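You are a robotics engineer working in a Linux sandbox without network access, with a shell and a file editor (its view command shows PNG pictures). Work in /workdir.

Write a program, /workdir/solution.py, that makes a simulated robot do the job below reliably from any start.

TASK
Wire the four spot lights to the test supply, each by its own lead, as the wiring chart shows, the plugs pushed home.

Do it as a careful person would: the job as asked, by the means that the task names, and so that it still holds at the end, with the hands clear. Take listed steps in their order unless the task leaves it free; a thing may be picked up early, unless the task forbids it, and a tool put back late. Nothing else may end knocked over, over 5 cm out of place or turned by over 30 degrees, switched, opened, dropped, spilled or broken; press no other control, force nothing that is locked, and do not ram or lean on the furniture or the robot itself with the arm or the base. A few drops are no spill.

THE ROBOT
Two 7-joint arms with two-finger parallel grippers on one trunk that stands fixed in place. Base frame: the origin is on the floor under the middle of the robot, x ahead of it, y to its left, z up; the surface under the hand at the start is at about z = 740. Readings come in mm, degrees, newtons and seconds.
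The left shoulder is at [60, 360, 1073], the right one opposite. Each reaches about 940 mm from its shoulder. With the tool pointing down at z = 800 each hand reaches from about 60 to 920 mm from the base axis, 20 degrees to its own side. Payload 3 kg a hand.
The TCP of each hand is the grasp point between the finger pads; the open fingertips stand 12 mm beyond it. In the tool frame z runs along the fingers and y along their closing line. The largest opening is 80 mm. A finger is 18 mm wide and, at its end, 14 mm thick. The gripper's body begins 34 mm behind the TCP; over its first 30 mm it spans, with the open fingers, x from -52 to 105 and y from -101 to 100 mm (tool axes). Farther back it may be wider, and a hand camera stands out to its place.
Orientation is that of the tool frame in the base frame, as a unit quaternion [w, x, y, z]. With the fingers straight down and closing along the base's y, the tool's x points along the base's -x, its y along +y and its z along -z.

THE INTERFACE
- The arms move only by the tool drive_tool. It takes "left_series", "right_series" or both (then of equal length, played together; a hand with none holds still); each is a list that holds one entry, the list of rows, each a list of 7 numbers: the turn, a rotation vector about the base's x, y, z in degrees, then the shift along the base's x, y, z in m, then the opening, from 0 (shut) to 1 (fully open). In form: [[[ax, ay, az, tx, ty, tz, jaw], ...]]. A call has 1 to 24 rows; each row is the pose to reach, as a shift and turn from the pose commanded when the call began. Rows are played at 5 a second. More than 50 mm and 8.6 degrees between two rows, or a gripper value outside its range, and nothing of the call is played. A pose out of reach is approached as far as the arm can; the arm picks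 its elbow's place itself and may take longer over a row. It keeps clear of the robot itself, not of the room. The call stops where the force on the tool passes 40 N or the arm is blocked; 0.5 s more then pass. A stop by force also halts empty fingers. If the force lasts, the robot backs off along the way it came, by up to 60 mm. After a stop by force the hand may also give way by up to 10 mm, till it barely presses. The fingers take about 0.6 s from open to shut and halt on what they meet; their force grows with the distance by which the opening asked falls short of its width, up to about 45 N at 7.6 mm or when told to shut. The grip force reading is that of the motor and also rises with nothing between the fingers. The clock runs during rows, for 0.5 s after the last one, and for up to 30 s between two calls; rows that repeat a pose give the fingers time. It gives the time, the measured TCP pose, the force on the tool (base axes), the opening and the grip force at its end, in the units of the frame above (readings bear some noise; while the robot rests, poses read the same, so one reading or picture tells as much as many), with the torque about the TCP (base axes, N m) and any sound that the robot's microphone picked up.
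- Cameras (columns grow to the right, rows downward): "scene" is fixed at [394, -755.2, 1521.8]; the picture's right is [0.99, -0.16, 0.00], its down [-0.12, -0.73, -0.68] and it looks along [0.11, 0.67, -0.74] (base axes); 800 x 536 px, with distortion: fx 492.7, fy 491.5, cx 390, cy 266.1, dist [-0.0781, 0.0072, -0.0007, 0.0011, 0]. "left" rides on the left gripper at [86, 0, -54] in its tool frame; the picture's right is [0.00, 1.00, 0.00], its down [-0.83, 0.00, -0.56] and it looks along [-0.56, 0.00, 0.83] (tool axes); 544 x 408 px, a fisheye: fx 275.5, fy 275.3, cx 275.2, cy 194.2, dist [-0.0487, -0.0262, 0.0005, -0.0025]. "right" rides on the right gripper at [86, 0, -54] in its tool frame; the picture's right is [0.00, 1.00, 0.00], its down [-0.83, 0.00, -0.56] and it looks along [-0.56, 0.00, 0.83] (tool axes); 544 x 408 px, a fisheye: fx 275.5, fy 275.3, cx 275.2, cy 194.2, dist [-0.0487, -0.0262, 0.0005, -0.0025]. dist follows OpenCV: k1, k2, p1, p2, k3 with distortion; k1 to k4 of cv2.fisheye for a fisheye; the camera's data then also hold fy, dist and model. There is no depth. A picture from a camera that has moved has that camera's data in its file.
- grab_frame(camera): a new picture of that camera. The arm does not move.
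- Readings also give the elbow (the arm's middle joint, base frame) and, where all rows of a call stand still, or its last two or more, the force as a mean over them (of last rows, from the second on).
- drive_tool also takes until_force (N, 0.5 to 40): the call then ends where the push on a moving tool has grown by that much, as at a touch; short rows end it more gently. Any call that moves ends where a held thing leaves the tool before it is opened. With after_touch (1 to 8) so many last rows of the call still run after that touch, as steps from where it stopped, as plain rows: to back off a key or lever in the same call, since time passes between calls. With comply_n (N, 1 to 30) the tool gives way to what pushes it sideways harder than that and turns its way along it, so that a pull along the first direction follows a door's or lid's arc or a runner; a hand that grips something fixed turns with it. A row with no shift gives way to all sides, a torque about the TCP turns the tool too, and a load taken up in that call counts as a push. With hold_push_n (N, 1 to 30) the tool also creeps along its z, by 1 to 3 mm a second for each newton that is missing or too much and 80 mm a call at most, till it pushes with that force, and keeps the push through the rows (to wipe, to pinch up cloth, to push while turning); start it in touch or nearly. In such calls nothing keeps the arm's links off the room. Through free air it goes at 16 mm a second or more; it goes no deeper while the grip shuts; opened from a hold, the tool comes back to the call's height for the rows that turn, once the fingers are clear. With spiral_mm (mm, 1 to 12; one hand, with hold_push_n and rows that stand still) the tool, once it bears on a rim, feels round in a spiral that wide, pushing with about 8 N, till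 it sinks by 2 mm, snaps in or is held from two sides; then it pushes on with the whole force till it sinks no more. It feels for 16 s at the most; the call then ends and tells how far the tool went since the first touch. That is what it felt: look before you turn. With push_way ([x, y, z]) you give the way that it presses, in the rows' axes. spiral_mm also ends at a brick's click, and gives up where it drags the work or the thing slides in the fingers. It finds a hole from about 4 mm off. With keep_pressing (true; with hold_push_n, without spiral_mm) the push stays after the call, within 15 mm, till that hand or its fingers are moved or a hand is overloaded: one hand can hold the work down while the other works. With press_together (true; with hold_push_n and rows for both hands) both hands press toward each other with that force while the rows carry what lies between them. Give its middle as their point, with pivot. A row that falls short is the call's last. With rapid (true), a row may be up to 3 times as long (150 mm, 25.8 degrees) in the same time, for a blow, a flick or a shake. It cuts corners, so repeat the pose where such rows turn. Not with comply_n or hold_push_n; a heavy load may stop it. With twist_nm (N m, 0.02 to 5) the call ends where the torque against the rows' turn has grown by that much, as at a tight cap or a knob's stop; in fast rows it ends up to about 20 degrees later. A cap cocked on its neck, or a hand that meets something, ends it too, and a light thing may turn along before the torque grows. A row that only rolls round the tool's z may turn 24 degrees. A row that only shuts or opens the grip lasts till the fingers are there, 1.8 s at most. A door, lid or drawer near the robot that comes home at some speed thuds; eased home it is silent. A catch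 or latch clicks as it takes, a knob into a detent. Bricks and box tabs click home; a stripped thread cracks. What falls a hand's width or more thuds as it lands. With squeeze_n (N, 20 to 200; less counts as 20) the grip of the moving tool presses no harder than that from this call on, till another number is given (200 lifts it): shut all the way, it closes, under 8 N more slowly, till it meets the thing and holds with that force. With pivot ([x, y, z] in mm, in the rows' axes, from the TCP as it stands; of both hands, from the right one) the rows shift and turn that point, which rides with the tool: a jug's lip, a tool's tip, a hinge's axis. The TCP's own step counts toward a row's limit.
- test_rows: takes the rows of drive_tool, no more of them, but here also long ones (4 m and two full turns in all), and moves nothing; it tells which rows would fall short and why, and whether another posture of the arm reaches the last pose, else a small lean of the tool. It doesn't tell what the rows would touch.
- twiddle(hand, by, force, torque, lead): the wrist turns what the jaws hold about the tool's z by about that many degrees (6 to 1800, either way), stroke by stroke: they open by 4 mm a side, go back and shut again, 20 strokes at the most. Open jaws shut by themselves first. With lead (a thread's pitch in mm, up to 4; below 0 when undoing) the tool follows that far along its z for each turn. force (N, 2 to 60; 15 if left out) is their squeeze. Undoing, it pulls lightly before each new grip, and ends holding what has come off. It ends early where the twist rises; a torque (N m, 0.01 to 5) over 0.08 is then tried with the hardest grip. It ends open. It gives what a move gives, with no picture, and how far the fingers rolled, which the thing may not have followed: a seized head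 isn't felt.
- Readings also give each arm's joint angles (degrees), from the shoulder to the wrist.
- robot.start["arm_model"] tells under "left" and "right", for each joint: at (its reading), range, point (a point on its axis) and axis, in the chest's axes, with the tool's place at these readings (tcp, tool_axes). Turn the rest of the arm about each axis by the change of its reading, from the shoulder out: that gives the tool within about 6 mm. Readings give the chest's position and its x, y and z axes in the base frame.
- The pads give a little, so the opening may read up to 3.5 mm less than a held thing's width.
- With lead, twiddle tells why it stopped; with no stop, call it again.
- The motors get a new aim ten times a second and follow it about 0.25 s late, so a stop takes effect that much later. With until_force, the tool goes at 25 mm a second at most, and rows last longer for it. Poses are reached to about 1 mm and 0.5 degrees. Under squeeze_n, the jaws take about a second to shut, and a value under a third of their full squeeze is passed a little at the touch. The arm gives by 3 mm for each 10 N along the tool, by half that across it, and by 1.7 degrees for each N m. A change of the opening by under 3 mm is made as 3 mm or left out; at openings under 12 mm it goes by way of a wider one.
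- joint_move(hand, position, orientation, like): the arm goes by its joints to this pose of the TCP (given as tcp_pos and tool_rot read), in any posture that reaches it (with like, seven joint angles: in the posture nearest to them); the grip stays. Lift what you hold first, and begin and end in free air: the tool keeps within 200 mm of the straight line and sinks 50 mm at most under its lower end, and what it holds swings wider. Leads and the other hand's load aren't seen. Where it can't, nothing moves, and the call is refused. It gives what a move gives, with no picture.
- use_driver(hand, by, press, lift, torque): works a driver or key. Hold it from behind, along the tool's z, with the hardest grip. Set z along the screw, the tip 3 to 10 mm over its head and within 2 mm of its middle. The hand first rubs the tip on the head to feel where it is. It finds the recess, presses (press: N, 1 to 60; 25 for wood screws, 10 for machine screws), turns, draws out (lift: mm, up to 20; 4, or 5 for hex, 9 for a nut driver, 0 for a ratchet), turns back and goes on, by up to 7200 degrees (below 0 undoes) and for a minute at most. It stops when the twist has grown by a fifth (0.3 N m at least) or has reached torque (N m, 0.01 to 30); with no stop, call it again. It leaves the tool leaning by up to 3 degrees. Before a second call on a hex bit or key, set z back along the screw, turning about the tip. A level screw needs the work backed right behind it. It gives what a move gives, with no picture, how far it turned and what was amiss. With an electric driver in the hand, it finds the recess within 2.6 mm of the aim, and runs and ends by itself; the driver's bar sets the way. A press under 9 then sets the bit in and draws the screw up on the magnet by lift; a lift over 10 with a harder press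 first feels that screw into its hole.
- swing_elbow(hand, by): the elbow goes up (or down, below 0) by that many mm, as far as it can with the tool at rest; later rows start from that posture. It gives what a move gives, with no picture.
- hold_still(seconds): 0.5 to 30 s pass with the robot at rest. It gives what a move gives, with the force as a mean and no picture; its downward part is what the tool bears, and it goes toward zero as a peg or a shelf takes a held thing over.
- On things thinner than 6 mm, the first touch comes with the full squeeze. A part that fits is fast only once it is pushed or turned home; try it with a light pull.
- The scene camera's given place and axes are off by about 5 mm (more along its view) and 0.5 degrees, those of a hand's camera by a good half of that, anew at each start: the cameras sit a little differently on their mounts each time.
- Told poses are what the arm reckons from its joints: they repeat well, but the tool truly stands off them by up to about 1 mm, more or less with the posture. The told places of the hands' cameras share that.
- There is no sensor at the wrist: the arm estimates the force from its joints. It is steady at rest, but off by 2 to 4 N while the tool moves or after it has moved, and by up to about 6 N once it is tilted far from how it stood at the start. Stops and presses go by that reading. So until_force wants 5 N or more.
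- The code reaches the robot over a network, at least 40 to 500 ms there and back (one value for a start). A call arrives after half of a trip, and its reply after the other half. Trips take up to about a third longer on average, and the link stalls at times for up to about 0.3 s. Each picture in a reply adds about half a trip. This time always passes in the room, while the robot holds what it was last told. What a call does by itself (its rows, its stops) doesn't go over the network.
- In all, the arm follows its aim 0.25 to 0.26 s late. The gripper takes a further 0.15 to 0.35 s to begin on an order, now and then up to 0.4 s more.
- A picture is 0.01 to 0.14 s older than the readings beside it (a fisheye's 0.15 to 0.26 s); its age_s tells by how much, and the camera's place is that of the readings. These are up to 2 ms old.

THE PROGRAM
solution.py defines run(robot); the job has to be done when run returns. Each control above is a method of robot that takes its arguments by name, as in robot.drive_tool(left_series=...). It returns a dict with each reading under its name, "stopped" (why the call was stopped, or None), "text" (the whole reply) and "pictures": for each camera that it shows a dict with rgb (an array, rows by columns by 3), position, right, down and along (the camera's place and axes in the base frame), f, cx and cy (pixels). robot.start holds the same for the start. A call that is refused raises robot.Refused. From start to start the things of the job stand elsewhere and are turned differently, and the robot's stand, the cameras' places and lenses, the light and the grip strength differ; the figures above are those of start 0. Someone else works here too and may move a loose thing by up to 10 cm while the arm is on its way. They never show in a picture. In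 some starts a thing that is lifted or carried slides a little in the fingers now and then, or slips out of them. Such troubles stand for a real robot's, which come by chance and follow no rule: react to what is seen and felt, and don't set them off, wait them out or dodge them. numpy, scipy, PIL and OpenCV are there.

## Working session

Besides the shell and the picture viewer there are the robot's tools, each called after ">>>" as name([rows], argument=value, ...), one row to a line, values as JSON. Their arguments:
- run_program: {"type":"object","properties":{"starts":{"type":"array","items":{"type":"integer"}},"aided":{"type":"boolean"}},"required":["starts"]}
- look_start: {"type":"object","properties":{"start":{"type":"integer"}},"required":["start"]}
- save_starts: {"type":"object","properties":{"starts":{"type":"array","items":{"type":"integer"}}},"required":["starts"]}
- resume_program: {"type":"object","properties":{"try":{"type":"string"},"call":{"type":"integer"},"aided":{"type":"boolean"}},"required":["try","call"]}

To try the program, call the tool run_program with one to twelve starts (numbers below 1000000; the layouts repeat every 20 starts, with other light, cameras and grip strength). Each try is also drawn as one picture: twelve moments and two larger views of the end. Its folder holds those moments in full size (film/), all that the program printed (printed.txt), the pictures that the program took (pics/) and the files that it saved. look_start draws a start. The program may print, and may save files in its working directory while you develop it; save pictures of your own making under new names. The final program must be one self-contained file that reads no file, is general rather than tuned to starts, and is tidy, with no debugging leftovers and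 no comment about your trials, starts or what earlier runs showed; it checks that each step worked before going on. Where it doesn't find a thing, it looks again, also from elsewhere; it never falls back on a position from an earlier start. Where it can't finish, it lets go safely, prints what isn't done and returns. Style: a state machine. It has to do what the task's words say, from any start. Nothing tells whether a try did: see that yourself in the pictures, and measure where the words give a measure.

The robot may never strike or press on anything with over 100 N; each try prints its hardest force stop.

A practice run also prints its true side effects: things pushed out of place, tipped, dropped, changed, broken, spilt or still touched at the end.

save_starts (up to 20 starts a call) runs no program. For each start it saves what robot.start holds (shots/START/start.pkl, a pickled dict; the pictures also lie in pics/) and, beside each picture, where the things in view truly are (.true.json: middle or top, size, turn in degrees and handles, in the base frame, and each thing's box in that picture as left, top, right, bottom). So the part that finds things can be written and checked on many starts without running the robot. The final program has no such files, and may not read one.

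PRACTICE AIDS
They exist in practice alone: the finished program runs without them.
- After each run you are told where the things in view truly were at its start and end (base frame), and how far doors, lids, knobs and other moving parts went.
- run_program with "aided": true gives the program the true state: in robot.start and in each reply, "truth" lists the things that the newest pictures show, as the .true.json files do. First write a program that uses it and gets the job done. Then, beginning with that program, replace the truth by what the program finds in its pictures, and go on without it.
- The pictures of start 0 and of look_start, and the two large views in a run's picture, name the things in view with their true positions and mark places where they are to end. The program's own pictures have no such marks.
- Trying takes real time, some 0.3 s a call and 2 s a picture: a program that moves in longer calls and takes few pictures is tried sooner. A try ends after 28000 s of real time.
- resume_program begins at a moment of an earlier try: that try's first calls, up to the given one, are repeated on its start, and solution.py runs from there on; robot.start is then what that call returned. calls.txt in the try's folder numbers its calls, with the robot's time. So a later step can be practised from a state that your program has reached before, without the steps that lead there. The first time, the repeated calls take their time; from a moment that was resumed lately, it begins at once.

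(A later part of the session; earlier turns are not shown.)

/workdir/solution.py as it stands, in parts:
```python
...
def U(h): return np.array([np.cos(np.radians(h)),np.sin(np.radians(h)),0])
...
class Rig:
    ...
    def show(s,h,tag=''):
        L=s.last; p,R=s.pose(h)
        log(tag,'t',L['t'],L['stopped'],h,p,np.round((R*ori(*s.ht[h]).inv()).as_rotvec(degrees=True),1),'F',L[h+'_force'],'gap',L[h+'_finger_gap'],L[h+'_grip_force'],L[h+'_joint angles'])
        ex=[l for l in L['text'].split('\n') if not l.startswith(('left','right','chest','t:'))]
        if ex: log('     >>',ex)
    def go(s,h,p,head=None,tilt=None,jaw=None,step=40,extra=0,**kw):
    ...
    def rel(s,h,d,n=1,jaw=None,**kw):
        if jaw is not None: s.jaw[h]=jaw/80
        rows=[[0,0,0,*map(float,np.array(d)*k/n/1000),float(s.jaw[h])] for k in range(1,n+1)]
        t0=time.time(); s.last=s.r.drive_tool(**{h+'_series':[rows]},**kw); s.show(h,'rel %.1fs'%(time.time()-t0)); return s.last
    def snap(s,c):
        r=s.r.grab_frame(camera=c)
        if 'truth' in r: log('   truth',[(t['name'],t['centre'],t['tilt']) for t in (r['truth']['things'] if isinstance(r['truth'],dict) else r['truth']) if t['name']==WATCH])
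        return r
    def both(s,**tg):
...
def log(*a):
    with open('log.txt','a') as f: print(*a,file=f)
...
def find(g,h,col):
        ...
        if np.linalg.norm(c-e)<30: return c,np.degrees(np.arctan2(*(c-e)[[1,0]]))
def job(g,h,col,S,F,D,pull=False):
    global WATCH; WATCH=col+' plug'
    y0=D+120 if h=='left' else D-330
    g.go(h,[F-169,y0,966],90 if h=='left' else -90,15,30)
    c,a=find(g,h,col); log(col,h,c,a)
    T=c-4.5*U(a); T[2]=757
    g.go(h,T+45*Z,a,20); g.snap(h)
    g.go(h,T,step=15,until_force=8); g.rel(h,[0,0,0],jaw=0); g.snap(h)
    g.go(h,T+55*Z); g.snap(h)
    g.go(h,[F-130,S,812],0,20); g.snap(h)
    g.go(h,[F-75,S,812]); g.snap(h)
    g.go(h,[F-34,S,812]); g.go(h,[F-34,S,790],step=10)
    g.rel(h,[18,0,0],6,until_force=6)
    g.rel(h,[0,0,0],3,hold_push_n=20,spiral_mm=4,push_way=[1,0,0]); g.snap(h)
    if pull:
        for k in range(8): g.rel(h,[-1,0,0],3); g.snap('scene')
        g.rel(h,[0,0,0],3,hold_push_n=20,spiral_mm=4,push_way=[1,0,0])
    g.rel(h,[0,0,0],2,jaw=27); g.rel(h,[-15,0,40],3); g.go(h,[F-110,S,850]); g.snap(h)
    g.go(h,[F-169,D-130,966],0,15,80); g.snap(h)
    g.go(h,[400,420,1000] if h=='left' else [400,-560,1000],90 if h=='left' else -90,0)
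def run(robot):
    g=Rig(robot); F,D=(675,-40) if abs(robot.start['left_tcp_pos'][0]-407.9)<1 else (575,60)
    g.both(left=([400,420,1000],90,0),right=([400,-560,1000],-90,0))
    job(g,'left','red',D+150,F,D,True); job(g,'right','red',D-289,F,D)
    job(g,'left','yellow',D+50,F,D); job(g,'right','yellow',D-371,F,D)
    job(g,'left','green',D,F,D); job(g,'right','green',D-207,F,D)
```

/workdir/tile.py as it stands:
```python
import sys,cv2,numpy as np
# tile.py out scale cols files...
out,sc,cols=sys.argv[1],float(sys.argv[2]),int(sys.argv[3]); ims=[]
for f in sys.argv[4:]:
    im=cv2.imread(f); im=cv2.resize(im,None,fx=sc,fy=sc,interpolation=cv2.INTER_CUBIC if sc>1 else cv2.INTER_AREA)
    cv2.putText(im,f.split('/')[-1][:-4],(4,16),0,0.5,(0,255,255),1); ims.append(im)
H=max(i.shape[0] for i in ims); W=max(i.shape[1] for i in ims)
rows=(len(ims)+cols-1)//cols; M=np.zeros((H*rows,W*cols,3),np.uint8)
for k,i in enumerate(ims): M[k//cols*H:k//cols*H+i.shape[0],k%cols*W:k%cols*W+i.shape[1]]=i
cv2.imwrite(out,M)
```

```bash
cd /workdir && sed -e 's/stopped in row \([0-9]*\) ([a-z]* hand): the force on the tool changed by as much as was asked; the commanded pose now lies on the row.s line, as far along as the tool got/TOUCH\1/g' -e "s/'[a-z]* plug', //g" -e 's/\.0\b//g' runs/008_start0/log.txt | grep -v 'TOUCH[0-9]*"\]' | cut -c1-260 | sed -n '1,78p'
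```

```text
go9 0.9s t 5.7 None left [506.6  79.3 966.2] [0.4 0.3 0.3] F [0, 1.5, 1.1] gap 30.1 0.1 [48.2, 9.1, -12.7, 122.3, -12, 58.7, -47.2]
   truth [([423, 163, 747], 90), ([438, -318, 747], 90)]
red left [423. 163. 747.] 90
go6 0.8s t 8 None left [422.4 159.3 802. ] [-0.3 -0.2  0.2] F [0.2, 0, 1.3] gap 30.1 0 [51.8, 16.5, -18.3, 144.9, -21.4, 32.3, -36.7]
   truth [([423, 163, 747], 90), ([438, -318, 747], 90)]
go4 1.0s t 11 None left [423.5 158.3 757.5] [ 0.3 -0.2 -0.3] F [-1.1, 0.5, 1.5] gap 30.1 0 [51, 24.7, -17.3, 142.6, -21.7, 26.7, -35.3]
rel 1.3s t 12.4 None left [423.5 158.3 757.5] [ 0.2  0.2 -0.3] F [-1.1, 0.8, 1.5] gap 12.9 44.6 [50.6, 24.7, -16.9, 142.4, -21.1, 27.2, -35.9]
   truth [([423, 163, 747], 90), ([438, -318, 747], 90)]
go2 2.0s t 13.9 None left [422.6 158.9 811.9] [ 0.2 -0.2  0.3] F [0.4, 1, -0.2] gap 12.9 45.4 [51.2, 14.8, -17.6, 144.9, -22.1, 34.4, -36.2]
   truth [([422, 163, 802], 90), ([438, -318, 747], 90)]
go12 4.1s t 17.5 None left [545.2 109.  812.1] [ 0.   0.1 -0.2] F [0.1, 0.5, 1.1] gap 12.9 45 [32.9, 25.2, -10.1, 133.7, -49.6, 5, -106.8]
   truth [([550, 109, 801], 90), ([438, -318, 747], 90)]
go2 1.7s t 19.1 None left [600.8 110.4 811.8] [ 0.  -0.  -0.1] F [-0.3, 0, 1.3] gap 12.9 44.8 [24, 29.9, -2.6, 125.1, -43.2, 8.8, -116.3]
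   truth [([605, 110, 801], 90), ([439, -307, 747], 90)]
go2 2.2s t 20.7 None left [640.5 110.  811.5] [-0.3  0.3  0.4] F [-1, 0.5, 1.2] gap 12.9 44.7 [18.8, 33.8, 2, 118, -39.2, 12.3, -122]
go3 1.4s t 22 None left [640.8 110.2 790.7] [ 0.2  0.2 -0.1] F [-0.6, -0.4, 1.3] gap 12.9 44.9 [20.6, 36.7, -0.2, 116.8, -41.1, 10.5, -120.1]
rel 1.9s t 23.7 TOUCH4 left [647.9 110.6 790.4] [ 0.2  0.2 -0.1] F [-3.3, -0.2, 1.7] gap 12.9 45.2 [19.6, 37.4, 0.7, 115.5, -40.6, 11.3, -121.2]
rel 12.7s t 33.2 stopped in row 3 (left hand): it sank and bears again, or is held from two sides; the commanded pose is now the measured one left [651.4 109.9 790.9] [0.5 0.8 1.2] F [-1.5, 1.5, 0.8] gap 12.9 45.3 [18.9, 37.7, 1.7, 114.4, -40.1, 13.1, -120.7]
     >> ['the left tool went since the first touch: [2.7, -0.7, 0.3]', 'stopped in row 3 (left hand): it sank and bears again, or is held from two sides; the commanded pose is now the measured one']
   truth [([656, 110, 780], 89), ([442, -292, 747], 90)]
rel 0.9s t 35 None left [651.4 109.9 790.8] [0.5 0.8 1.2] F [-0.5, 1.2, 0.9] gap 12.9 44.9 [18.9, 37.7, 1.7, 114.4, -40.1, 13, -120.7]
   truth [([656, 110, 780], 89), ([442, -292, 747], 90)]
rel 1.6s t 36.8 None left [650.1 110.  790.6] [0.5 0.7 1.2] F [1.2, 0.4, 1.1] gap 12.9 45.1 [19, 37.5, 1.5, 114.7, -40.3, 12.8, -120.4]
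   truth [([655, 110, 780], 89), ([442, -292, 747], 90)]
rel 1.3s t 38.6 None left [648.2 109.9 790.9] [0.5 0.8 1.2] F [-1.6, 1.2, 1.2] gap 12.9 45.5 [19.1, 37.4, 1.5, 115, -40.4, 12.8, -120.3]
   truth [([653, 110, 780], 89), ([442, -292, 747], 90)]
rel 1.2s t 40.4 None left [648.1 109.9 790.9] [0.5 0.8 1.2] F [-0.8, 1.2, 0.7] gap 12.9 44.8 [19.2, 37.4, 1.5, 115, -40.4, 12.8, -120.2]
   truth [([653, 110, 780], 89), ([442, -292, 747], 90)]
rel 1.1s t 42.1 None left [646.7 109.8 790.7] [0.5 0.8 1.2] F [-0.5, 0.7, 0.5] gap 12.9 45.1 [19.2, 37.2, 1.4, 115.2, -40.5, 12.7, -120.1]
   truth [([652, 110, 780], 89), ([442, -292, 747], 90)]
rel 1.2s t 43.9 None left [645.8 110.1 791. ] [0.5 0.7 1.2] F [0, 1.4, 0.4] gap 12.9 45.1 [19.4, 37.1, 1.2, 115.4, -40.6, 12.6, -119.9]
   truth [([651, 110, 780], 89), ([442, -292, 747], 90)]
rel 1.2s t 45.7 None left [645.  110.1 790.8] [0.5 0.7 1.2] F [-0.2, 1.6, 0] gap 12.9 44.9 [19.5, 37, 1.2, 115.6, -40.7, 12.5, -119.8]
   truth [([650, 110, 780], 89), ([442, -292, 747], 90)]
rel 1.1s t 47.5 None left [643.9 109.3 790.8] [0.5 0.7 1.2] F [-0.1, 1.4, 0.3] gap 12.9 44.8 [19.6, 37, 1.1, 115.7, -40.8, 12.4, -119.6]
   truth [([649, 109, 780], 89), ([442, -292, 747], 90)]
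rel 10.4s t 57.6 stopped in row 3 (left hand): it sank and bears again, or is held from two sides; the commanded pose is now the measured one left [656.4 110.1 792.3] [1.2 4.5 0.9] F [-0.6, -0.4, 0.6] gap 12.9 44.5 [13.9, 38.4, 7.6, 112, -36.2, 19, -126.8]
     >> ['the left tool went since the first touch: [7.5, 0.1, 1.5]', 'heard: snap', 'stopped in row 3 (left hand): it sank and bears again, or is held from two sides; the commanded pose is now the measured one']
rel 1.4s t 59.2 None left [656.5 110.2 792.3] [1.2 4.5 0.9] F [0.2, -0.4, 1.1] gap 26.9 0.1 [13.9, 38.4, 7.6, 112, -36.2, 19.1, -126.8]
rel 0.5s t 60.5 None left [641.9 109.6 832.2] [1.1 4.5 0.9] F [-1.4, -0.8, -0.1] gap 26.9 0.2 [12.3, 31.8, 10.1, 116.6, -34.6, 21.3, -127.8]
go2 0.5s t 61.9 None left [564.2 110.2 849.8] [-0.   0.1  0.1] F [-0.3, 0, 0.1] gap 26.9 0.1 [20.2, 20.9, 2.8, 132.5, -46.4, 11.8, -112.9]
   truth [([660, 110, 781], 87), ([442, -292, 747], 90)]
go8 1.1s t 64.6 None left [ 505.9 -170.   966.1] [ 0.3 -0.2  0.2] F [-1, 0.5, 0.3] gap 79.4 0 [36.2, 28.2, 18.3, 98.9, -28, 48.2, -110.3]
   truth [([660, 110, 781], 87), ([442, -292, 747], 90)]
go16 2.4s t 69.2 None left [400.  420.6 999.7] [-0.5 -0.3  0. ] F [-0.1, -1.2, 0.7] gap 79.4 0.1 [-0.3, -31.6, -10.6, 160.4, -6.5, 50.7, -95.1]
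go6 0.7s t 71.1 None right [ 505.7 -370.2  965.8] [-0.2 -0.2  0. ] F [-1.4, -0.2, -0.1] gap 29.7 0 [15.2, -7.8, -12.4, 144.5, -23.7, 46.2, -70.1]
   truth [([660, 110, 781], 87), ([442, -292, 747], 90)]
red right [ 442. -292.  747.] -95.1944289077348
go5 0.7s t 73.3 None right [ 441.9 -287.6  801.7] [ 0.1  0.3 -0.5] F [-1.2, 0.9, 0.4] gap 29.7 0 [20.8, 12.7, -7, 150.3, -36.8, 29.3, -36.3]
   truth [([660, 110, 781], 87), ([442, -292, 747], 90)]
go3 1.3s t 76.3 None right [ 442.6 -287.2  758.4] [ 0.3 -0.2  0.1] F [-0.2, -0.9, -0.3] gap 29.7 0.1 [22, 21.1, -9.1, 147.9, -42.7, 23.1, -30.4]
rel 2.6s t 77.7 None right [ 442.7 -287.1  758.2] [ 0.3 -0.2  0.5] F [-2.7, -1.1, -0.9] gap 12.9 45.6 [22, 21.1, -9.2, 147.9, -43, 23, -30.6]
   truth [([660, 110, 781], 87), ([443, -292, 747], 90)]
go2 1.9s t 79.2 None right [ 442.2 -288.3  811.5] [-0.2 -0.1  0. ] F [-0.8, 1.1, -0.7] gap 12.9 45.4 [20.5, 10.8, -6.6, 150.8, -37.1, 30.6, -36.7]
   truth [([660, 110, 781], 87), ([442, -293, 801], 91)]
go13 4.2s t 83.1 None right [ 545.7 -328.8  812.2] [ 0.  -0.3 -0.2] F [-1.4, 1.6, -1.3] gap 12.9 45.5 [5.3, 22.7, -13.2, 138.3, -84, -7.1, -100.6]
   truth [([660, 108, 780], 90), ([551, -329, 801], 91)]
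go2 1.4s t 84.7 None right [ 599.3 -328.4  811.9] [ 0.   0.1 -0.2] F [-2.6, -0.3, -0.1] gap 12.9 44.7 [-12.4, 26.2, 7.1, 133.8, -61.3, 1, -125.2]
   truth [([660, 108, 780], 90), ([605, -329, 801], 93)]
go2 1.4s t 86.2 None right [ 642.  -328.7  812. ] [-0.   0.2  0.2] F [-2.8, -0.2, -1.6] gap 12.9 44.9 [-17.8, 30.7, 14.2, 126.9, -54.7, 5.9, -133.2]
go3 1.8s t 87.6 None right [ 640.6 -329.5  789.7] [-0.   0.1  0.2] F [-1.3, -1.4, 0.7] gap 12.9 45.7 [-13.9, 33.6, 9.4, 125.3, -58.5, 3.3, -129.1]
rel 1.6s t 89.1 TOUCH4 right [ 646.2 -329.2  790.2] [-0.   0.1  0.2] F [-2.1, -1.8, -0.9] gap 12.9 45.2 [-14.6, 34.1, 10.5, 124.3, -57.6, 4.1, -130.2]
rel 9.6s t 98.5 stopped in row 3 (right hand): it sank and bears again, or is held from two sides; the commanded pose is now the measured one right [ 655.8 -328.4  792.2] [-0.3  3.9 -0.8] F [-2.6, -0.9, -0.2] gap 12.9 45 [-20.3, 35.2, 18.2, 122.2, -50.6, 11.8,
     >> ['the right tool went since the first touch: [8.2, 0.6, 2]', 'heard: snap', 'stopped in row 3 (right hand): it sank and bears again, or is held from two sides; the commanded pose is now the measured one']
   truth [([660, 108, 780], 90), ([661, -328, 780], 89)]
rel 1.2s t 100.4 None right [ 655.8 -328.4  792.2] [-0.3  3.9 -0.8] F [-1.1, -1.2, 0.3] gap 26.9 0.1 [-20.3, 35.3, 18.2, 122.2, -50.5, 11.9, -137.3]
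rel 0.5s t 101.8 None right [ 641.4 -328.6  831.5] [-0.3  3.8 -0.8] F [-2.4, -1.4, -1.1] gap 26.9 0.1 [-25.1, 28.5, 23.5, 127.4, -46.4, 13.9, -140.9]
go2 0.5s t 103.1 None right [ 564.6 -328.1  850.6] [-0.1  0.2 -0.1] F [-0.4, -2.1, 0] gap 26.9 0 [-21.3, 16.7, 16.1, 142.6, -57, 2.9, -130]
   truth [([660, 108, 780], 90), ([661, -328, 780], 89)]
go6 1.2s t 106.3 None right [ 507.  -171.8  965.6] [-0.1 -0.2  0.1] F [-1.7, -2.2, 0] gap 79.8 0.2 [-20, -8.6, 44.5, 148, -0.9, 24.4, -154.4]
   truth [([660, 108, 780], 90), ([661, -328, 780], 89)]
go13 1.5s t 110.8 None right [ 399.6 -558.5 1000.7] [ 0.  -0.2 -0.2] F [-2.4, -1.3, 0.9] gap 79.8 0.1 [-48.6, -22.6, 18.6, 152.3, 9.4, 49.4, -127.3]
go9 1.1s t 113.6 None left [505.8  79.7 965.6] [0.1 0.1 0.2] F [-0.3, 0.4, 1.1] gap 30.4 0.1 [16.7, 9.1, 19.4, 122.6, -17.7, 59.3, -43.3]
   truth [([443, 23, 747], 90), ([409, -457, 747], 90)]
yellow left [443.  23. 747.] 84.55966796899449
go5 1.1s t 115.8 None left [443.2  18.5 802.8] [ 0.1 -0.1 -0.2] F [0.2, 0.5, 1.6] gap 30.4 0.1 [27.1, 28.6, 18.1, 122.8, -33.4, 48.2, -25]
   truth [([443, 23, 747], 90), ([409, -457, 747], 90)]
go4 1.0s t 118.8 None left [442.3  19.3 756. ] [-0.  -0.1 -0.3] F [-0.7, -0.2, 2.2] gap 30.4 0.1 [28.7, 34.7, 15.8, 121.2, -36.9, 44.3, -21.9]
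```

```bash
cd /workdir && grep -E "first touch|^(red|yellow|green) |gap 0|passed" runs/008_start0/log.txt | cut -c1-150; tail -n 32 runs/008_start0/log.txt | sed -e 's/stopped in row \([0-9]*\) ([a-z]* hand): the force on the tool changed by as much as was asked; the commanded pose now lies on the row.s line, as far along as the tool got/TOUCH\1/g' -e "s/'[a-z]* plug', //g" -e 's/\.0\b//g' | cut -c1-150 | head -26; ls runs/008_start0/pics/*.png | xargs -n1 basename | tr '\n' ' '
```

```text
red left [423. 163. 747.] 90.0
     >> ['the left tool went since the first touch: [2.7, -0.7, 0.3]', 'stopped in row 3 (left hand): it sank and bears again, or is held from two sid
     >> ['the left tool went since the first touch: [7.5, 0.1, 1.5]', 'heard: snap', 'stopped in row 3 (left hand): it sank and bears again, or is hel
red right [ 442. -292.  747.] -95.1944289077348
     >> ['the right tool went since the first touch: [8.2, 0.6, 2.0]', 'heard: snap', 'stopped in row 3 (right hand): it sank and bears again, or is h
yellow left [443.  23. 747.] 84.55966796899449
     >> ['the left tool went since the first touch: [7.1, 0.0, 0.5]', 'heard: snap', 'stopped in row 3 (left hand): it sank and bears again, or is hel
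yellow right [ 417. -375.  747.] -105.94539590092286
     >> ['the right tool went since the first touch: [5.7, 0.3, 1.5]', 'heard: snap', 'stopped in row 3 (right hand): it sank and bears again, or is h
green left [490. 110. 747.] 97.76516601842533
     >> ['the left tool went since the first touch: [7.2, 0.2, 0.5]', 'heard: snap', 'stopped in row 3 (left hand): it sank and bears again, or is hel
green right [ 541. -349.  747.] -63.43494882292201
rel 0.7s t 219.5 None left [642.7 -39.  829.7] [0.7 1.7 0.1] F [-0.5, -0.2, 1] gap 27.3 0.2 [3.8, 48.8, 36.7, 96.7, -62.2, 40.6, -104.8]
go3 0.6s t 220.9 None left [565.2 -40.2 850.2] [-0.2  0.1  0.2] F [0.2, 0.3, 0.6] gap 27.3 0 [3.2, 37.8, 37.8, 112, -64.7, 36, -94.2]
   truth [([661, -40, 780], 89), ([541, -349, 747], 90)]
go5 0.8s t 223 None left [ 505.9 -170.1  965.9] [ 0.1 -0.1 -0.1] F [-0.4, 1.1, 0.2] gap 80.1 0.1 [11.9, 37.5, 48.9, 96.9, -48.9, 56.9, -100]
   truth [([661, -40, 780], 89), ([541, -349, 747], 90)]
go16 2.8s t 227.6 None left [ 399.5  419.6 1000.2] [-0.1 -0.2  0.1] F [-0.8, 0.7, -0.4] gap 80.1 0 [-31.4, -33.5, 22.4, 160.1, 15.6, 52.1, -111.9]
go6 1.3s t 230.3 None right [ 505.5 -372.5  966. ] [ 0.1 -0.3 -0. ] F [-1.1, -0.5, -0.8] gap 29.4 0.1 [-120.9, 13.5, 123.6, 143.6, -34.8, 50.4, -62.4]
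   truth [([661, -40, 780], 89), ([541, -349, 747], 90)]
green right [ 541. -349.  747.] -63.43494882292201
go5 1.0s t 233.2 None right [ 538.7 -343.   802.3] [-0.2 -0.  -0.2] F [-1.9, -3.1, 1.4] gap 29.4 0.1 [-130.3, -26.7, 138.1, 144.3, -11.7, 10.2, -93.2]
   truth [([661, -40, 780], 89), ([541, -349, 747], 90)]
go4 1.7s t 237 None right [ 539.7 -345.8  757.1] [ 0.2 -0.   0.4] F [-1, -1.2, -0.2] gap 29.4 0.1 [-137.2, -34, 145.3, 142, -9.3, 4.3, -93.9]
rel 0.7s t 238.4 None right [ 539.7 -345.8  757. ] [ 0.2 -0.   0.4] F [-0.9, -1.1, -0.2] gap 12.9 45.1 [-137.2, -34, 145.3, 142, -9.3, 4.2, -93.9]
   truth [([661, -40, 780], 89), ([541, -349, 747], 90)]
go2 1.8s t 239.9 None right [ 538.3 -344.6  812. ] [-0.3  0.1 -0.2] F [-0.4, -0.7, -0.3] gap 12.9 45 [-128.8, -25.1, 136.2, 144.7, -12.3, 11.5, -93.4]
   truth [([661, -40, 780], 89), ([540, -348, 802], 90)]
go9 3.3s t 243.1 None right [ 545.8 -246.8  812.1] [ 0.  -0.  -0.2] F [-2, -1.4, -0.1] gap 12.9 44.6 [-150.3, -22.4, 158.3, 145.1, -36.9, -7.4, -131.5
   truth [([661, -40, 780], 89), ([549, -247, 802], 92)]
go2 0.9s t 244.4 None right [ 568.1 -246.8  812.2] [-0.1 -0.1 -0. ] F [-0.5, -0.2, 0.1] gap 12.9 44.8 [-155, -23.6, 163.6, 142, -30.2, -5.2, -138.5]
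   truth [([661, -40, 780], 89), ([572, -246, 802], 92)]
go2 0.9s t 245.8 None right [ 571.3 -248.3  811.1] [-0.1 -0.1  0.1] F [-1.1, 0, -0.1] gap 12.9 44.4 [-155.9, -24.1, 164.2, 141.4, -30.2, -5.1, -138.8]
go8 1.0s t 246.8 None right [ 574.3 -247.8  810. ] [-0.7 -0.   0.1] F [-0.9, -0.9, -0.4] gap 12.9 45.1 [-155.3, -24.5, 163.8, 140.7, -30.2, -4.6, -138
rel 1.1s t 248.2 None right [ 578.9 -249.3  810. ] [-0.6 -0.   0.2] F [-0.6, -0.7, -0.6] gap 12.9 44.9 [-154.8, -24.8, 164.5, 140.8, -21.7, -4.6, -146
rel 7.6s t 260.9 None right [ 583.9 -250.4  809.1] [-0.7 -0.5  0.1] F [-1.5, -0.3, -0.6] gap 12.9 44.7 [-154.7, -25.5, 164.1, 140, -21.8, -5, -146.1]
   truth [([661, -40, 780], 89), ([588, -250, 799], 93)]
rel 2.2s t 262.9 None right [ 583.9 -250.7  809.1] [-1.  -0.5 -0.3] F [-0.5, 0.1, 0.9] gap 26.9 0 [-153.8, -25.6, 163.3, 139.9, -21.6, -4.8, -145.7]
000_left.png 000_right.png 000_scene.png 004_left.png 006_left.png 010_left.png 012_left.png 015_left.png 017_left.png 024_left.png 026_scene.png 028_scene.png 030_scene.png 032_scene.png 034_scene.png 036_scene.png 038_scene.png 040_scene.png 046_left.png 049_left.png 053_right.png 055_right.png 059_right.png 061_right.png 064_right.png 066_right.png 073_right.png 077_right.png 080_right.png 084_left.png 086_left.png 090_left.png 092_left.png 094_left.png 097_left.png 103_left.png 107_left.png 109_left.png 113_right.png 115_right.png 119_right.png 121_right.png 123_right.png 125_right.png 132_right.png 136_right.png 138_right.png 142_left.png 144_left.png 147_left.png 150_left.png 152_left.png 154_left.png 160_left.png 164_left.png 166_left.png 170_right.png 172_right.png 175_right.png 178_right.png 180_right.png 182_right.png 188_right.png 192_right.png 194_right.png 
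```

```bash
cd /workdir && P=runs/008_start0/pics; python3 tile.py v/a.png 1.15 3 $P/049_left.png $P/064_right.png $P/080_right.png $P/097_left.png $P/107_left.png $P/138_right.png $P/154_left.png $P/164_left.png $P/166_left.png; python3 - <<'E'
import cv2,numpy as np
a=cv2.imread('/workdir/v/a.png'); cv2.imwrite('/workdir/v/a.png',np.clip(a*1.5,0,255).astype(np.uint8))
E
```

```text
(no output)
```

View /workdir/v/a.png

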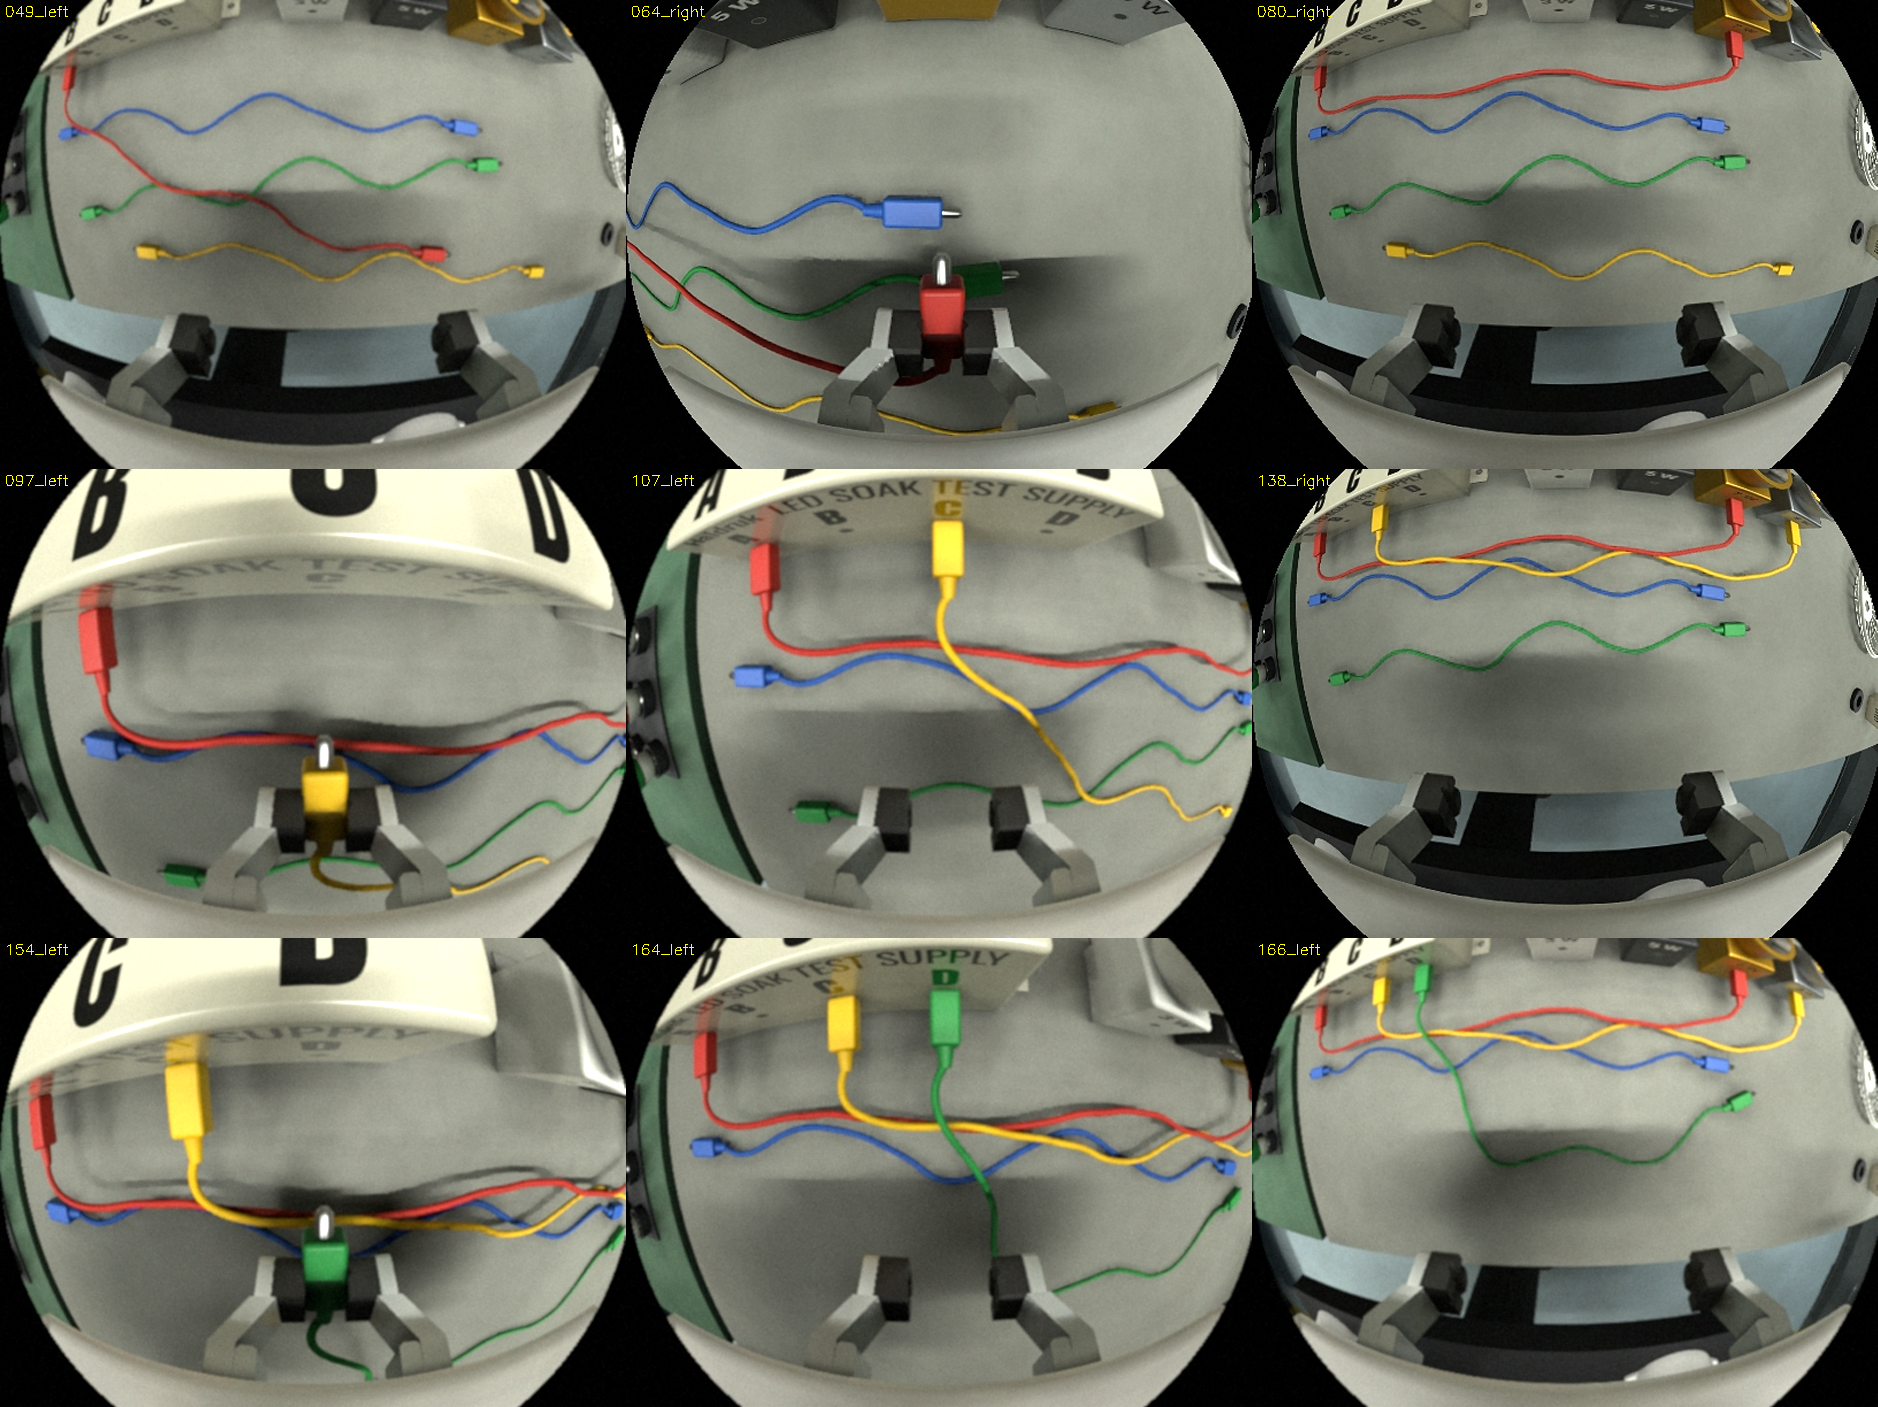

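```bash
cd /workdir
python3 - <<'E'
s=open('solution.py').read()
s=s[:s.index('def job(')]+'''
def run(robot):
    global WATCH
    g=Rig(robot); F,D=575,-90; h='right'
    g.both(left=([400,420,1000],90,0),right=([420,-300,950],-90,0))
    g.go(h,[F-100,D-125,880],0,20,38)
    for t in (20,30,35,40):
        g.go(h,[F-22,D-125,805],0,t); g.go(h,[F-22,D-125,758],step=5,until_force=5); g.rel(h,[0,0,0],3); g.go(h,[F-22,D-125,805])
    g.go(h,[F-150,D-250,900],-45,20); g.go(h,[400,-560,1000],-90,0)
    r=robot.joint_move(hand=h,position=[400,-560,1000],orientation=list(g.last[h+'_tool_rot']),like=[-30,-20,0,150,0,50,-120]); g.last=r; g.show(h,'jm')
    h='left'; col='green'; S=D
    WATCH=col+' plug'
    g.go(h,[F-169,D+120,966],90,15,30)
    c,a=find(g,h,col); log(col,h,c,a)
    T=c-4.5*U(a); T[2]=757
    g.go(h,T+45*Z,a,20); g.snap(h)
    g.go(h,T,step=15,until_force=8); g.rel(h,[0,0,0],jaw=0); g.snap(h)
    g.go(h,T+55*Z); g.go(h,[F-130,S,812],0,20); g.go(h,[F-75,S,812]); g.snap(h)
    g.go(h,[F-34,S,812]); g.go(h,[F-34,S,790],step=10)
    g.rel(h,[18,0,0],6,until_force=6)
    def step(d):
        rows=[[0,0,0,d/1000,0,0,0]]*3
        g.last=L=robot.drive_tool(left_series=[rows]); log(d,L['left_tcp_pos'],L['left_force'],L['left_wrist_torque'],L['stopped'],[l for l in L['text'].split('\\n') if 'heard' in l])
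    for k in range(8): step(1.5)
    g.snap('scene')
    for k in range(12): step(-1.5)
    g.snap('scene')
    g.rel(h,[24,0,0],8,until_force=30); g.rel(h,[0,0,0],3); g.snap('scene')
    g.rel(h,[0,0,0],2,jaw=27); g.rel(h,[-15,0,40],3); g.go(h,[F-110,S,850]); g.snap(h)
'''
open('solution.py','w').write(s)
E
cat > lg.sh <<'E'
#!/bin/bash
sed -e 's/stopped in row \([0-9]*\) ([a-z]* hand): the force on the tool changed by as much as was asked; the commanded pose now lies on the row.s line, as far along as the tool got/TOUCH\1/g' -e "s/'[a-z]* plug', //g" -e 's/\.0\b//g' "$@" | grep -v 'TOUCH[0-9]*"\]'
E
chmod +x lg.sh
```

```text
(no output)
```

>>> run_program(starts=[7], aided=true)

```text
start 7: the program ran to its end; ended at 91 s after 64 calls; force stops 0; side effects: none; picture: runs/009_start7/film.png
truly, at the start (base frame, mm): red lead middle [370.0, -268.0, 744.0]; red plug middle [363.0, -30.0, 747.0], turned -83.0 degrees; red plug middle [370.0, -506.0, 747.0], turned -24.0 degrees; blue lead middle [451.0, -168.0, 743.0]; blue plug middle [393.0, 54.0, 747.0], turned 32.0 degrees; blue plug middle [510.0, -389.0, 747.0], turned 34.0 degrees; yellow lead middle [291.0, -155.0, 743.0]; yellow plug middle [274.0, 85.0, 747.0], turned 12.0 degrees; yellow plug middle [309.0, -395.0, 747.0], turned 13.0 degrees; green lead middle [385.0, -139.0, 743.0]; green plug middle [355.0, 87.0, 747.0], turned -57.0 degrees; green plug middle [413.0, -366.0, 747.0], turned 57.0 degrees; green stick lamp middle [416.0, 261.0, 803.0], turned 30.0 degrees; red stick lamp middle [480.0, 261.0, 803.0], turned -130.0 degrees; green stick lamp middle [544.0, 261.0, 803.0], turned -170.0 degrees; red stick lamp middle [416.0, 325.0, 803.0], turned 150.0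 degrees
truly, at the end (base frame, mm): red lead middle [362.0, -266.0, 743.0]; red plug middle [360.0, -27.0, 747.0], turned -20.0 degrees; red plug middle [370.0, -506.0, 747.0], turned -7.0 degrees; blue lead middle [451.0, -168.0, 743.0]; blue plug middle [393.0, 54.0, 747.0], turned 32.0 degrees; blue plug middle [510.0, -389.0, 747.0], turned 34.0 degrees; yellow lead middle [291.0, -155.0, 743.0]; yellow plug middle [274.0, 85.0, 747.0], turned 15.0 degrees; yellow plug middle [309.0, -395.0, 747.0], turned 13.0 degrees; green lead middle [420.0, -210.0, 750.0]; green plug middle [561.0, -90.0, 780.0], turned 80.0 degrees; green plug middle [425.0, -415.0, 747.0], turned 8.0 degrees; guard nut middle [355.0, -705.0, 746.0], turned -90.0 degrees; bowl guard middle [520.0, -720.0, 759.0], turned -90.0 degrees; fan motor middle [340.0, -800.0, 797.0], turned -82.0 degrees; red stick lamp middle [480.0, 261.0, 803.0], turned -130.0 degrees
```

```bash
cd /workdir && ./lg.sh runs/009_start7/log.txt | cut -c1-200 | grep -v "^go[12] "
```

```text
go13 1.3s t 6.3 None right [ 474.9 -215.6  880.3] [ 0.1  0.4 -0.1] F [1.1, 1.6, 0] gap 38.3 0 [20.8, 2, -8.7, 155.9, -51.3, 4.7, -117.1]
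go3 1.1s t 7.8 None right [ 552.5 -215.   804.3] [ 0.2 -0.1  0.4] F [0.7, 0.8, 0.7] gap 38.3 0 [22.2, 24.7, -13.9, 137.2, -64.6, -2.7, -104.7]
go10 1.1s t 10.2 TOUCH9 right [ 554.3 -214.   775.5] [-0.3 -0.3 -0.2] F [3.2, 1.3, 0.2] gap 38.3 0 [33.3, 31.9, -25.2, 133.5, -70.1, -8.5, -94.8]
rel 0.6s t 11.4 None right [ 553.1 -214.3  775.9] [-0.3 -0.1 -0.2] F [2.2, 0.6, 0] gap 38.3 0.1 [33, 31.8, -24.9, 133.7, -70.1, -8.4, -94.9]
go10 1.4s t 16.4 TOUCH10 right [ 554.2 -214.8  764.7] [0.1 0.1 0. ] F [3.2, 1.5, -0.7] gap 38.3 0.1 [4.6, 31.4, 6.7, 126.3, -131.9, 10.7, -40.3]
rel 0.5s t 17.7 None right [ 554.2 -214.8  764.7] [0.1 0.1 0. ] F [3.3, 1.7, -0.5] gap 38.3 0 [4.7, 31.4, 6.6, 126.2, -131.8, 10.7, -40.3]
go10 1.2s t 22.5 None right [ 553.3 -215.4  759.9] [-0.1 -0.6 -0. ] F [4.8, 1.8, 4.2] gap 38.3 0.1 [2.3, 31.3, 10.9, 128.5, -141.8, 18.7, -30.5]
rel 0.5s t 23.8 None right [ 553.2 -215.4  759.9] [-0.1 -0.5  0.1] F [4.6, 1.9, 4.3] gap 38.3 0 [2.4, 31.3, 10.9, 128.5, -141.6, 18.6, -30.7]
go10 1.1s t 28.4 None right [ 553.2 -215.2  758.2] [0. 0. 0.] F [3.4, 1.4, -0.5] gap 38.3 0.1 [1.6, 31.1, 12.9, 130.5, -146.9, 24.7, -25.1]
rel 0.5s t 29.7 None right [ 553.1 -215.2  758.2] [0. 0. 0.] F [3.4, 1.5, -0.7] gap 38.3 0 [1.6, 31.1, 12.9, 130.5, -146.9, 24.7, -25.1]
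go7 0.9s t 32.9 None right [ 425.  -339.9  900.4] [ 0.1 -0.3 -0.1] F [0.2, 1.8, 1.1] gap 38.3 0 [4, -13.7, -2.9, 166.4, -50.3, 19.5, -87.1]
go7 0.9s t 35.1 None right [ 400.1 -560.  1000.4] [ 0.2  0.1 -0.2] F [0.6, 0.7, -0.7] gap 38.3 0.1 [-1.1, -24.1, -29.8, 151.7, -15, 50.7, -108.9]
jm t 36.8 None right [ 400.1 -560.2 1000. ] [ 0.2  0.1 -0. ] F [0.5, -0.6, 2.5] gap 38.3 0.1 [-29, -21, -1.6, 152.1, -0.6, 49.1, -120.1]
go10 1.3s t 39.5 None left [405.8  28.9 966.2] [0.1 0.3 0.2] F [0.5, 2.3, -0.3] gap 30 0.1 [48.5, 2.4, -1.5, 130.5, -11.6, 59.1, -35.9]
   truth [([355, 87, 747], 90), ([413, -366, 747], 90)]
green left [355.  87. 747.] 97.76516601842533
go5 0.9s t 41.4 None left [355.6  83.8 801.4] [-0.2 -0.2 -0.2] F [0.7, 1.2, -0.6] gap 30 0 [51.6, 16, -5.4, 143.4, -16.8, 37.9, -21.4]
   truth [([355, 87, 747], 90), ([413, -366, 747], 90)]
go3 1.1s t 44.1 None left [356.5  81.9 757.7] [-0.2 -0.2 -0.2] F [-0.1, 0.9, 1] gap 30 0.1 [51.5, 23.7, -5.5, 141.3, -18, 32.5, -19.6]
rel 0.7s t 45.2 None left [356.3  82.7 757.5] [ 0.4 -0.1 -0.3] F [-0.3, 1, 0.8] gap 13.2 29.8 [51.6, 23.8, -5.5, 141.1, -18.1, 33.1, -19.4]
   truth [([356, 87, 747], 90), ([413, -366, 747], 90)]
go14 6.2s t 50 None left [445.3 -90.2 812.1] [ 0.  -0.  -0.2] F [0.1, 1.7, -0.3] gap 13.2 30.2 [46.5, 29.7, 2.3, 122.1, -48.6, 21.5, -87.2]
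   truth [([503, -90, 801], 90), ([425, -414, 747], 90)]
go3 2.3s t 53.7 None left [540.9 -90.7 790.1] [ 0.2  0.1 -0.2] F [0.6, 1.1, 1.2] gap 13.2 30 [38.8, 40, 4.2, 108, -44.3, 23, -98.7]
rel 2.4s t 55.3 TOUCH4 left [547.5 -90.7 790.5] [ 0.   0.1 -0.2] F [1, 1.2, 0.8] gap 13.2 30.1 [38.1, 40.5, 4.5, 107.1, -43.9, 23.3, -99.6]
1.5 [547.6, -90.3, 790.6] [-3.2, 4.6, 2] [-0.03, 0.23, -0.03] None []
1.5 [549.8, -90, 790.8] [-4.8, 4.3, 1.7] [-0.09, 0.15, -0.05] None []
1.5 [550.3, -90, 790.8] [-6, 4.7, 1.9] [-0.09, 0.18, -0.05] None []
1.5 [550.4, -89.9, 790.6] [-8.9, 5.6, 4] [-0.05, 0.17, -0.02] None []
1.5 [552.1, -90, 790.7] [-10.1, 5.6, 4.1] [-0.08, 0.16, -0.02] None []
1.5 [552.5, -90.1, 790.7] [-11.8, 7.9, 5] [-0.06, 0.12, 0.01] None []
1.5 [553.1, -90.1, 790.7] [-14.3, 8.6, 5.9] [-0.04, 0.15, -0.01] None []
1.5 [556.9, -89.9, 790.8] [-7.7, 6, 4.4] [-0.09, 0.05, -0.02] None ['heard: snap']
   truth [([561, -90, 780], 90), ([425, -415, 747], 90)]
-1.5 [556.9, -89.8, 790.7] [-4.3, 4.1, 3.6] [-0.11, 0.04, -0.06] None []
-1.5 [556.9, -89.8, 790.7] [-1.5, 3.1, 1.5] [-0.11, 0.05, -0.08] None []
-1.5 [556.9, -89.8, 790.7] [2.5, 2.7, 2.4] [-0.12, 0.01, -0.09] None []
-1.5 [556.9, -89.8, 790.7] [5.5, 1.8, 0] [-0.14, 0.02, -0.11] None []
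-1.5 [555.4, -89.9, 790.6] [7.1, 0.9, -0.3] [-0.06, 0.09, -0.11] None []
-1.5 [554, -89.9, 790.6] [8.9, -0.2, -1.1] [-0.11, 0.17, -0.13] None []
-1.5 [549.2, -89.9, 790.8] [1.4, 2.7, 0.4] [-0.01, 0.28, 0.03] None ['heard: pop']
-1.5 [548.2, -90.1, 790.5] [1.4, 3.3, 0.8] [0.04, 0.27, 0.06] None []
-1.5 [546.2, -91.2, 790.7] [1, 0.4, 0.1] [0.02, 0.15, -0.11] None []
-1.5 [544.3, -90.7, 790.4] [0.5, -0.1, 1.2] [0.09, 0.13, -0.08] None []
-1.5 [543.4, -90.8, 790.3] [0.7, -0.2, 0.8] [0.13, 0.13, -0.08] None []
-1.5 [542.1, -90.9, 790.1] [0.7, 0.3, 0.7] [0.07, 0.15, -0.04] None []
   truth [([546, -91, 779], 90), ([425, -415, 747], 90)]
rel 4.3s t 83.8 None left [557.4 -90.1 790.4] [0.5 0.4 0.1] F [-22.2, 8.8, 4.2] gap 13.2 30.2 [36.9, 41.5, 5.5, 105.2, -43.1, 24.6, -101.3]
     >> ['heard: snap']
rel 0.9s t 85 None left [557.4 -90.1 790.4] [0.5 0.4 0.1] F [-22.2, 8.8, 4.1] gap 13.2 29.8 [36.9, 41.5, 5.5, 105.2, -43.1, 24.6, -101.3]
   truth [([561, -90, 780], 90), ([425, -415, 747], 90)]
rel 1.8s t 87.6 None left [557.3 -90.  790.4] [0.5 0.4 0.1] F [-0.6, -0.2, -1.5] gap 27 0 [36.9, 41.4, 5.4, 105.4, -43.2, 24.5, -101.2]
rel 0.9s t 88.9 None left [551.2 -90.6 829.9] [ 0.1 -0.1  0.1] F [0.9, 1, -0.3] gap 27 0 [36, 36, 7.1, 108.4, -42.1, 26.4, -102.1]
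go3 0.6s t 90.2 None left [464.7 -90.1 850.5] [-0.1  0.1  0.1] F [1.4, 0.4, -0.3] gap 27 0 [40.3, 26.1, 7.9, 121.3, -45, 25.6, -93.1]
   truth [([561, -90, 780], 90), ([425, -415, 747], 90)]
```

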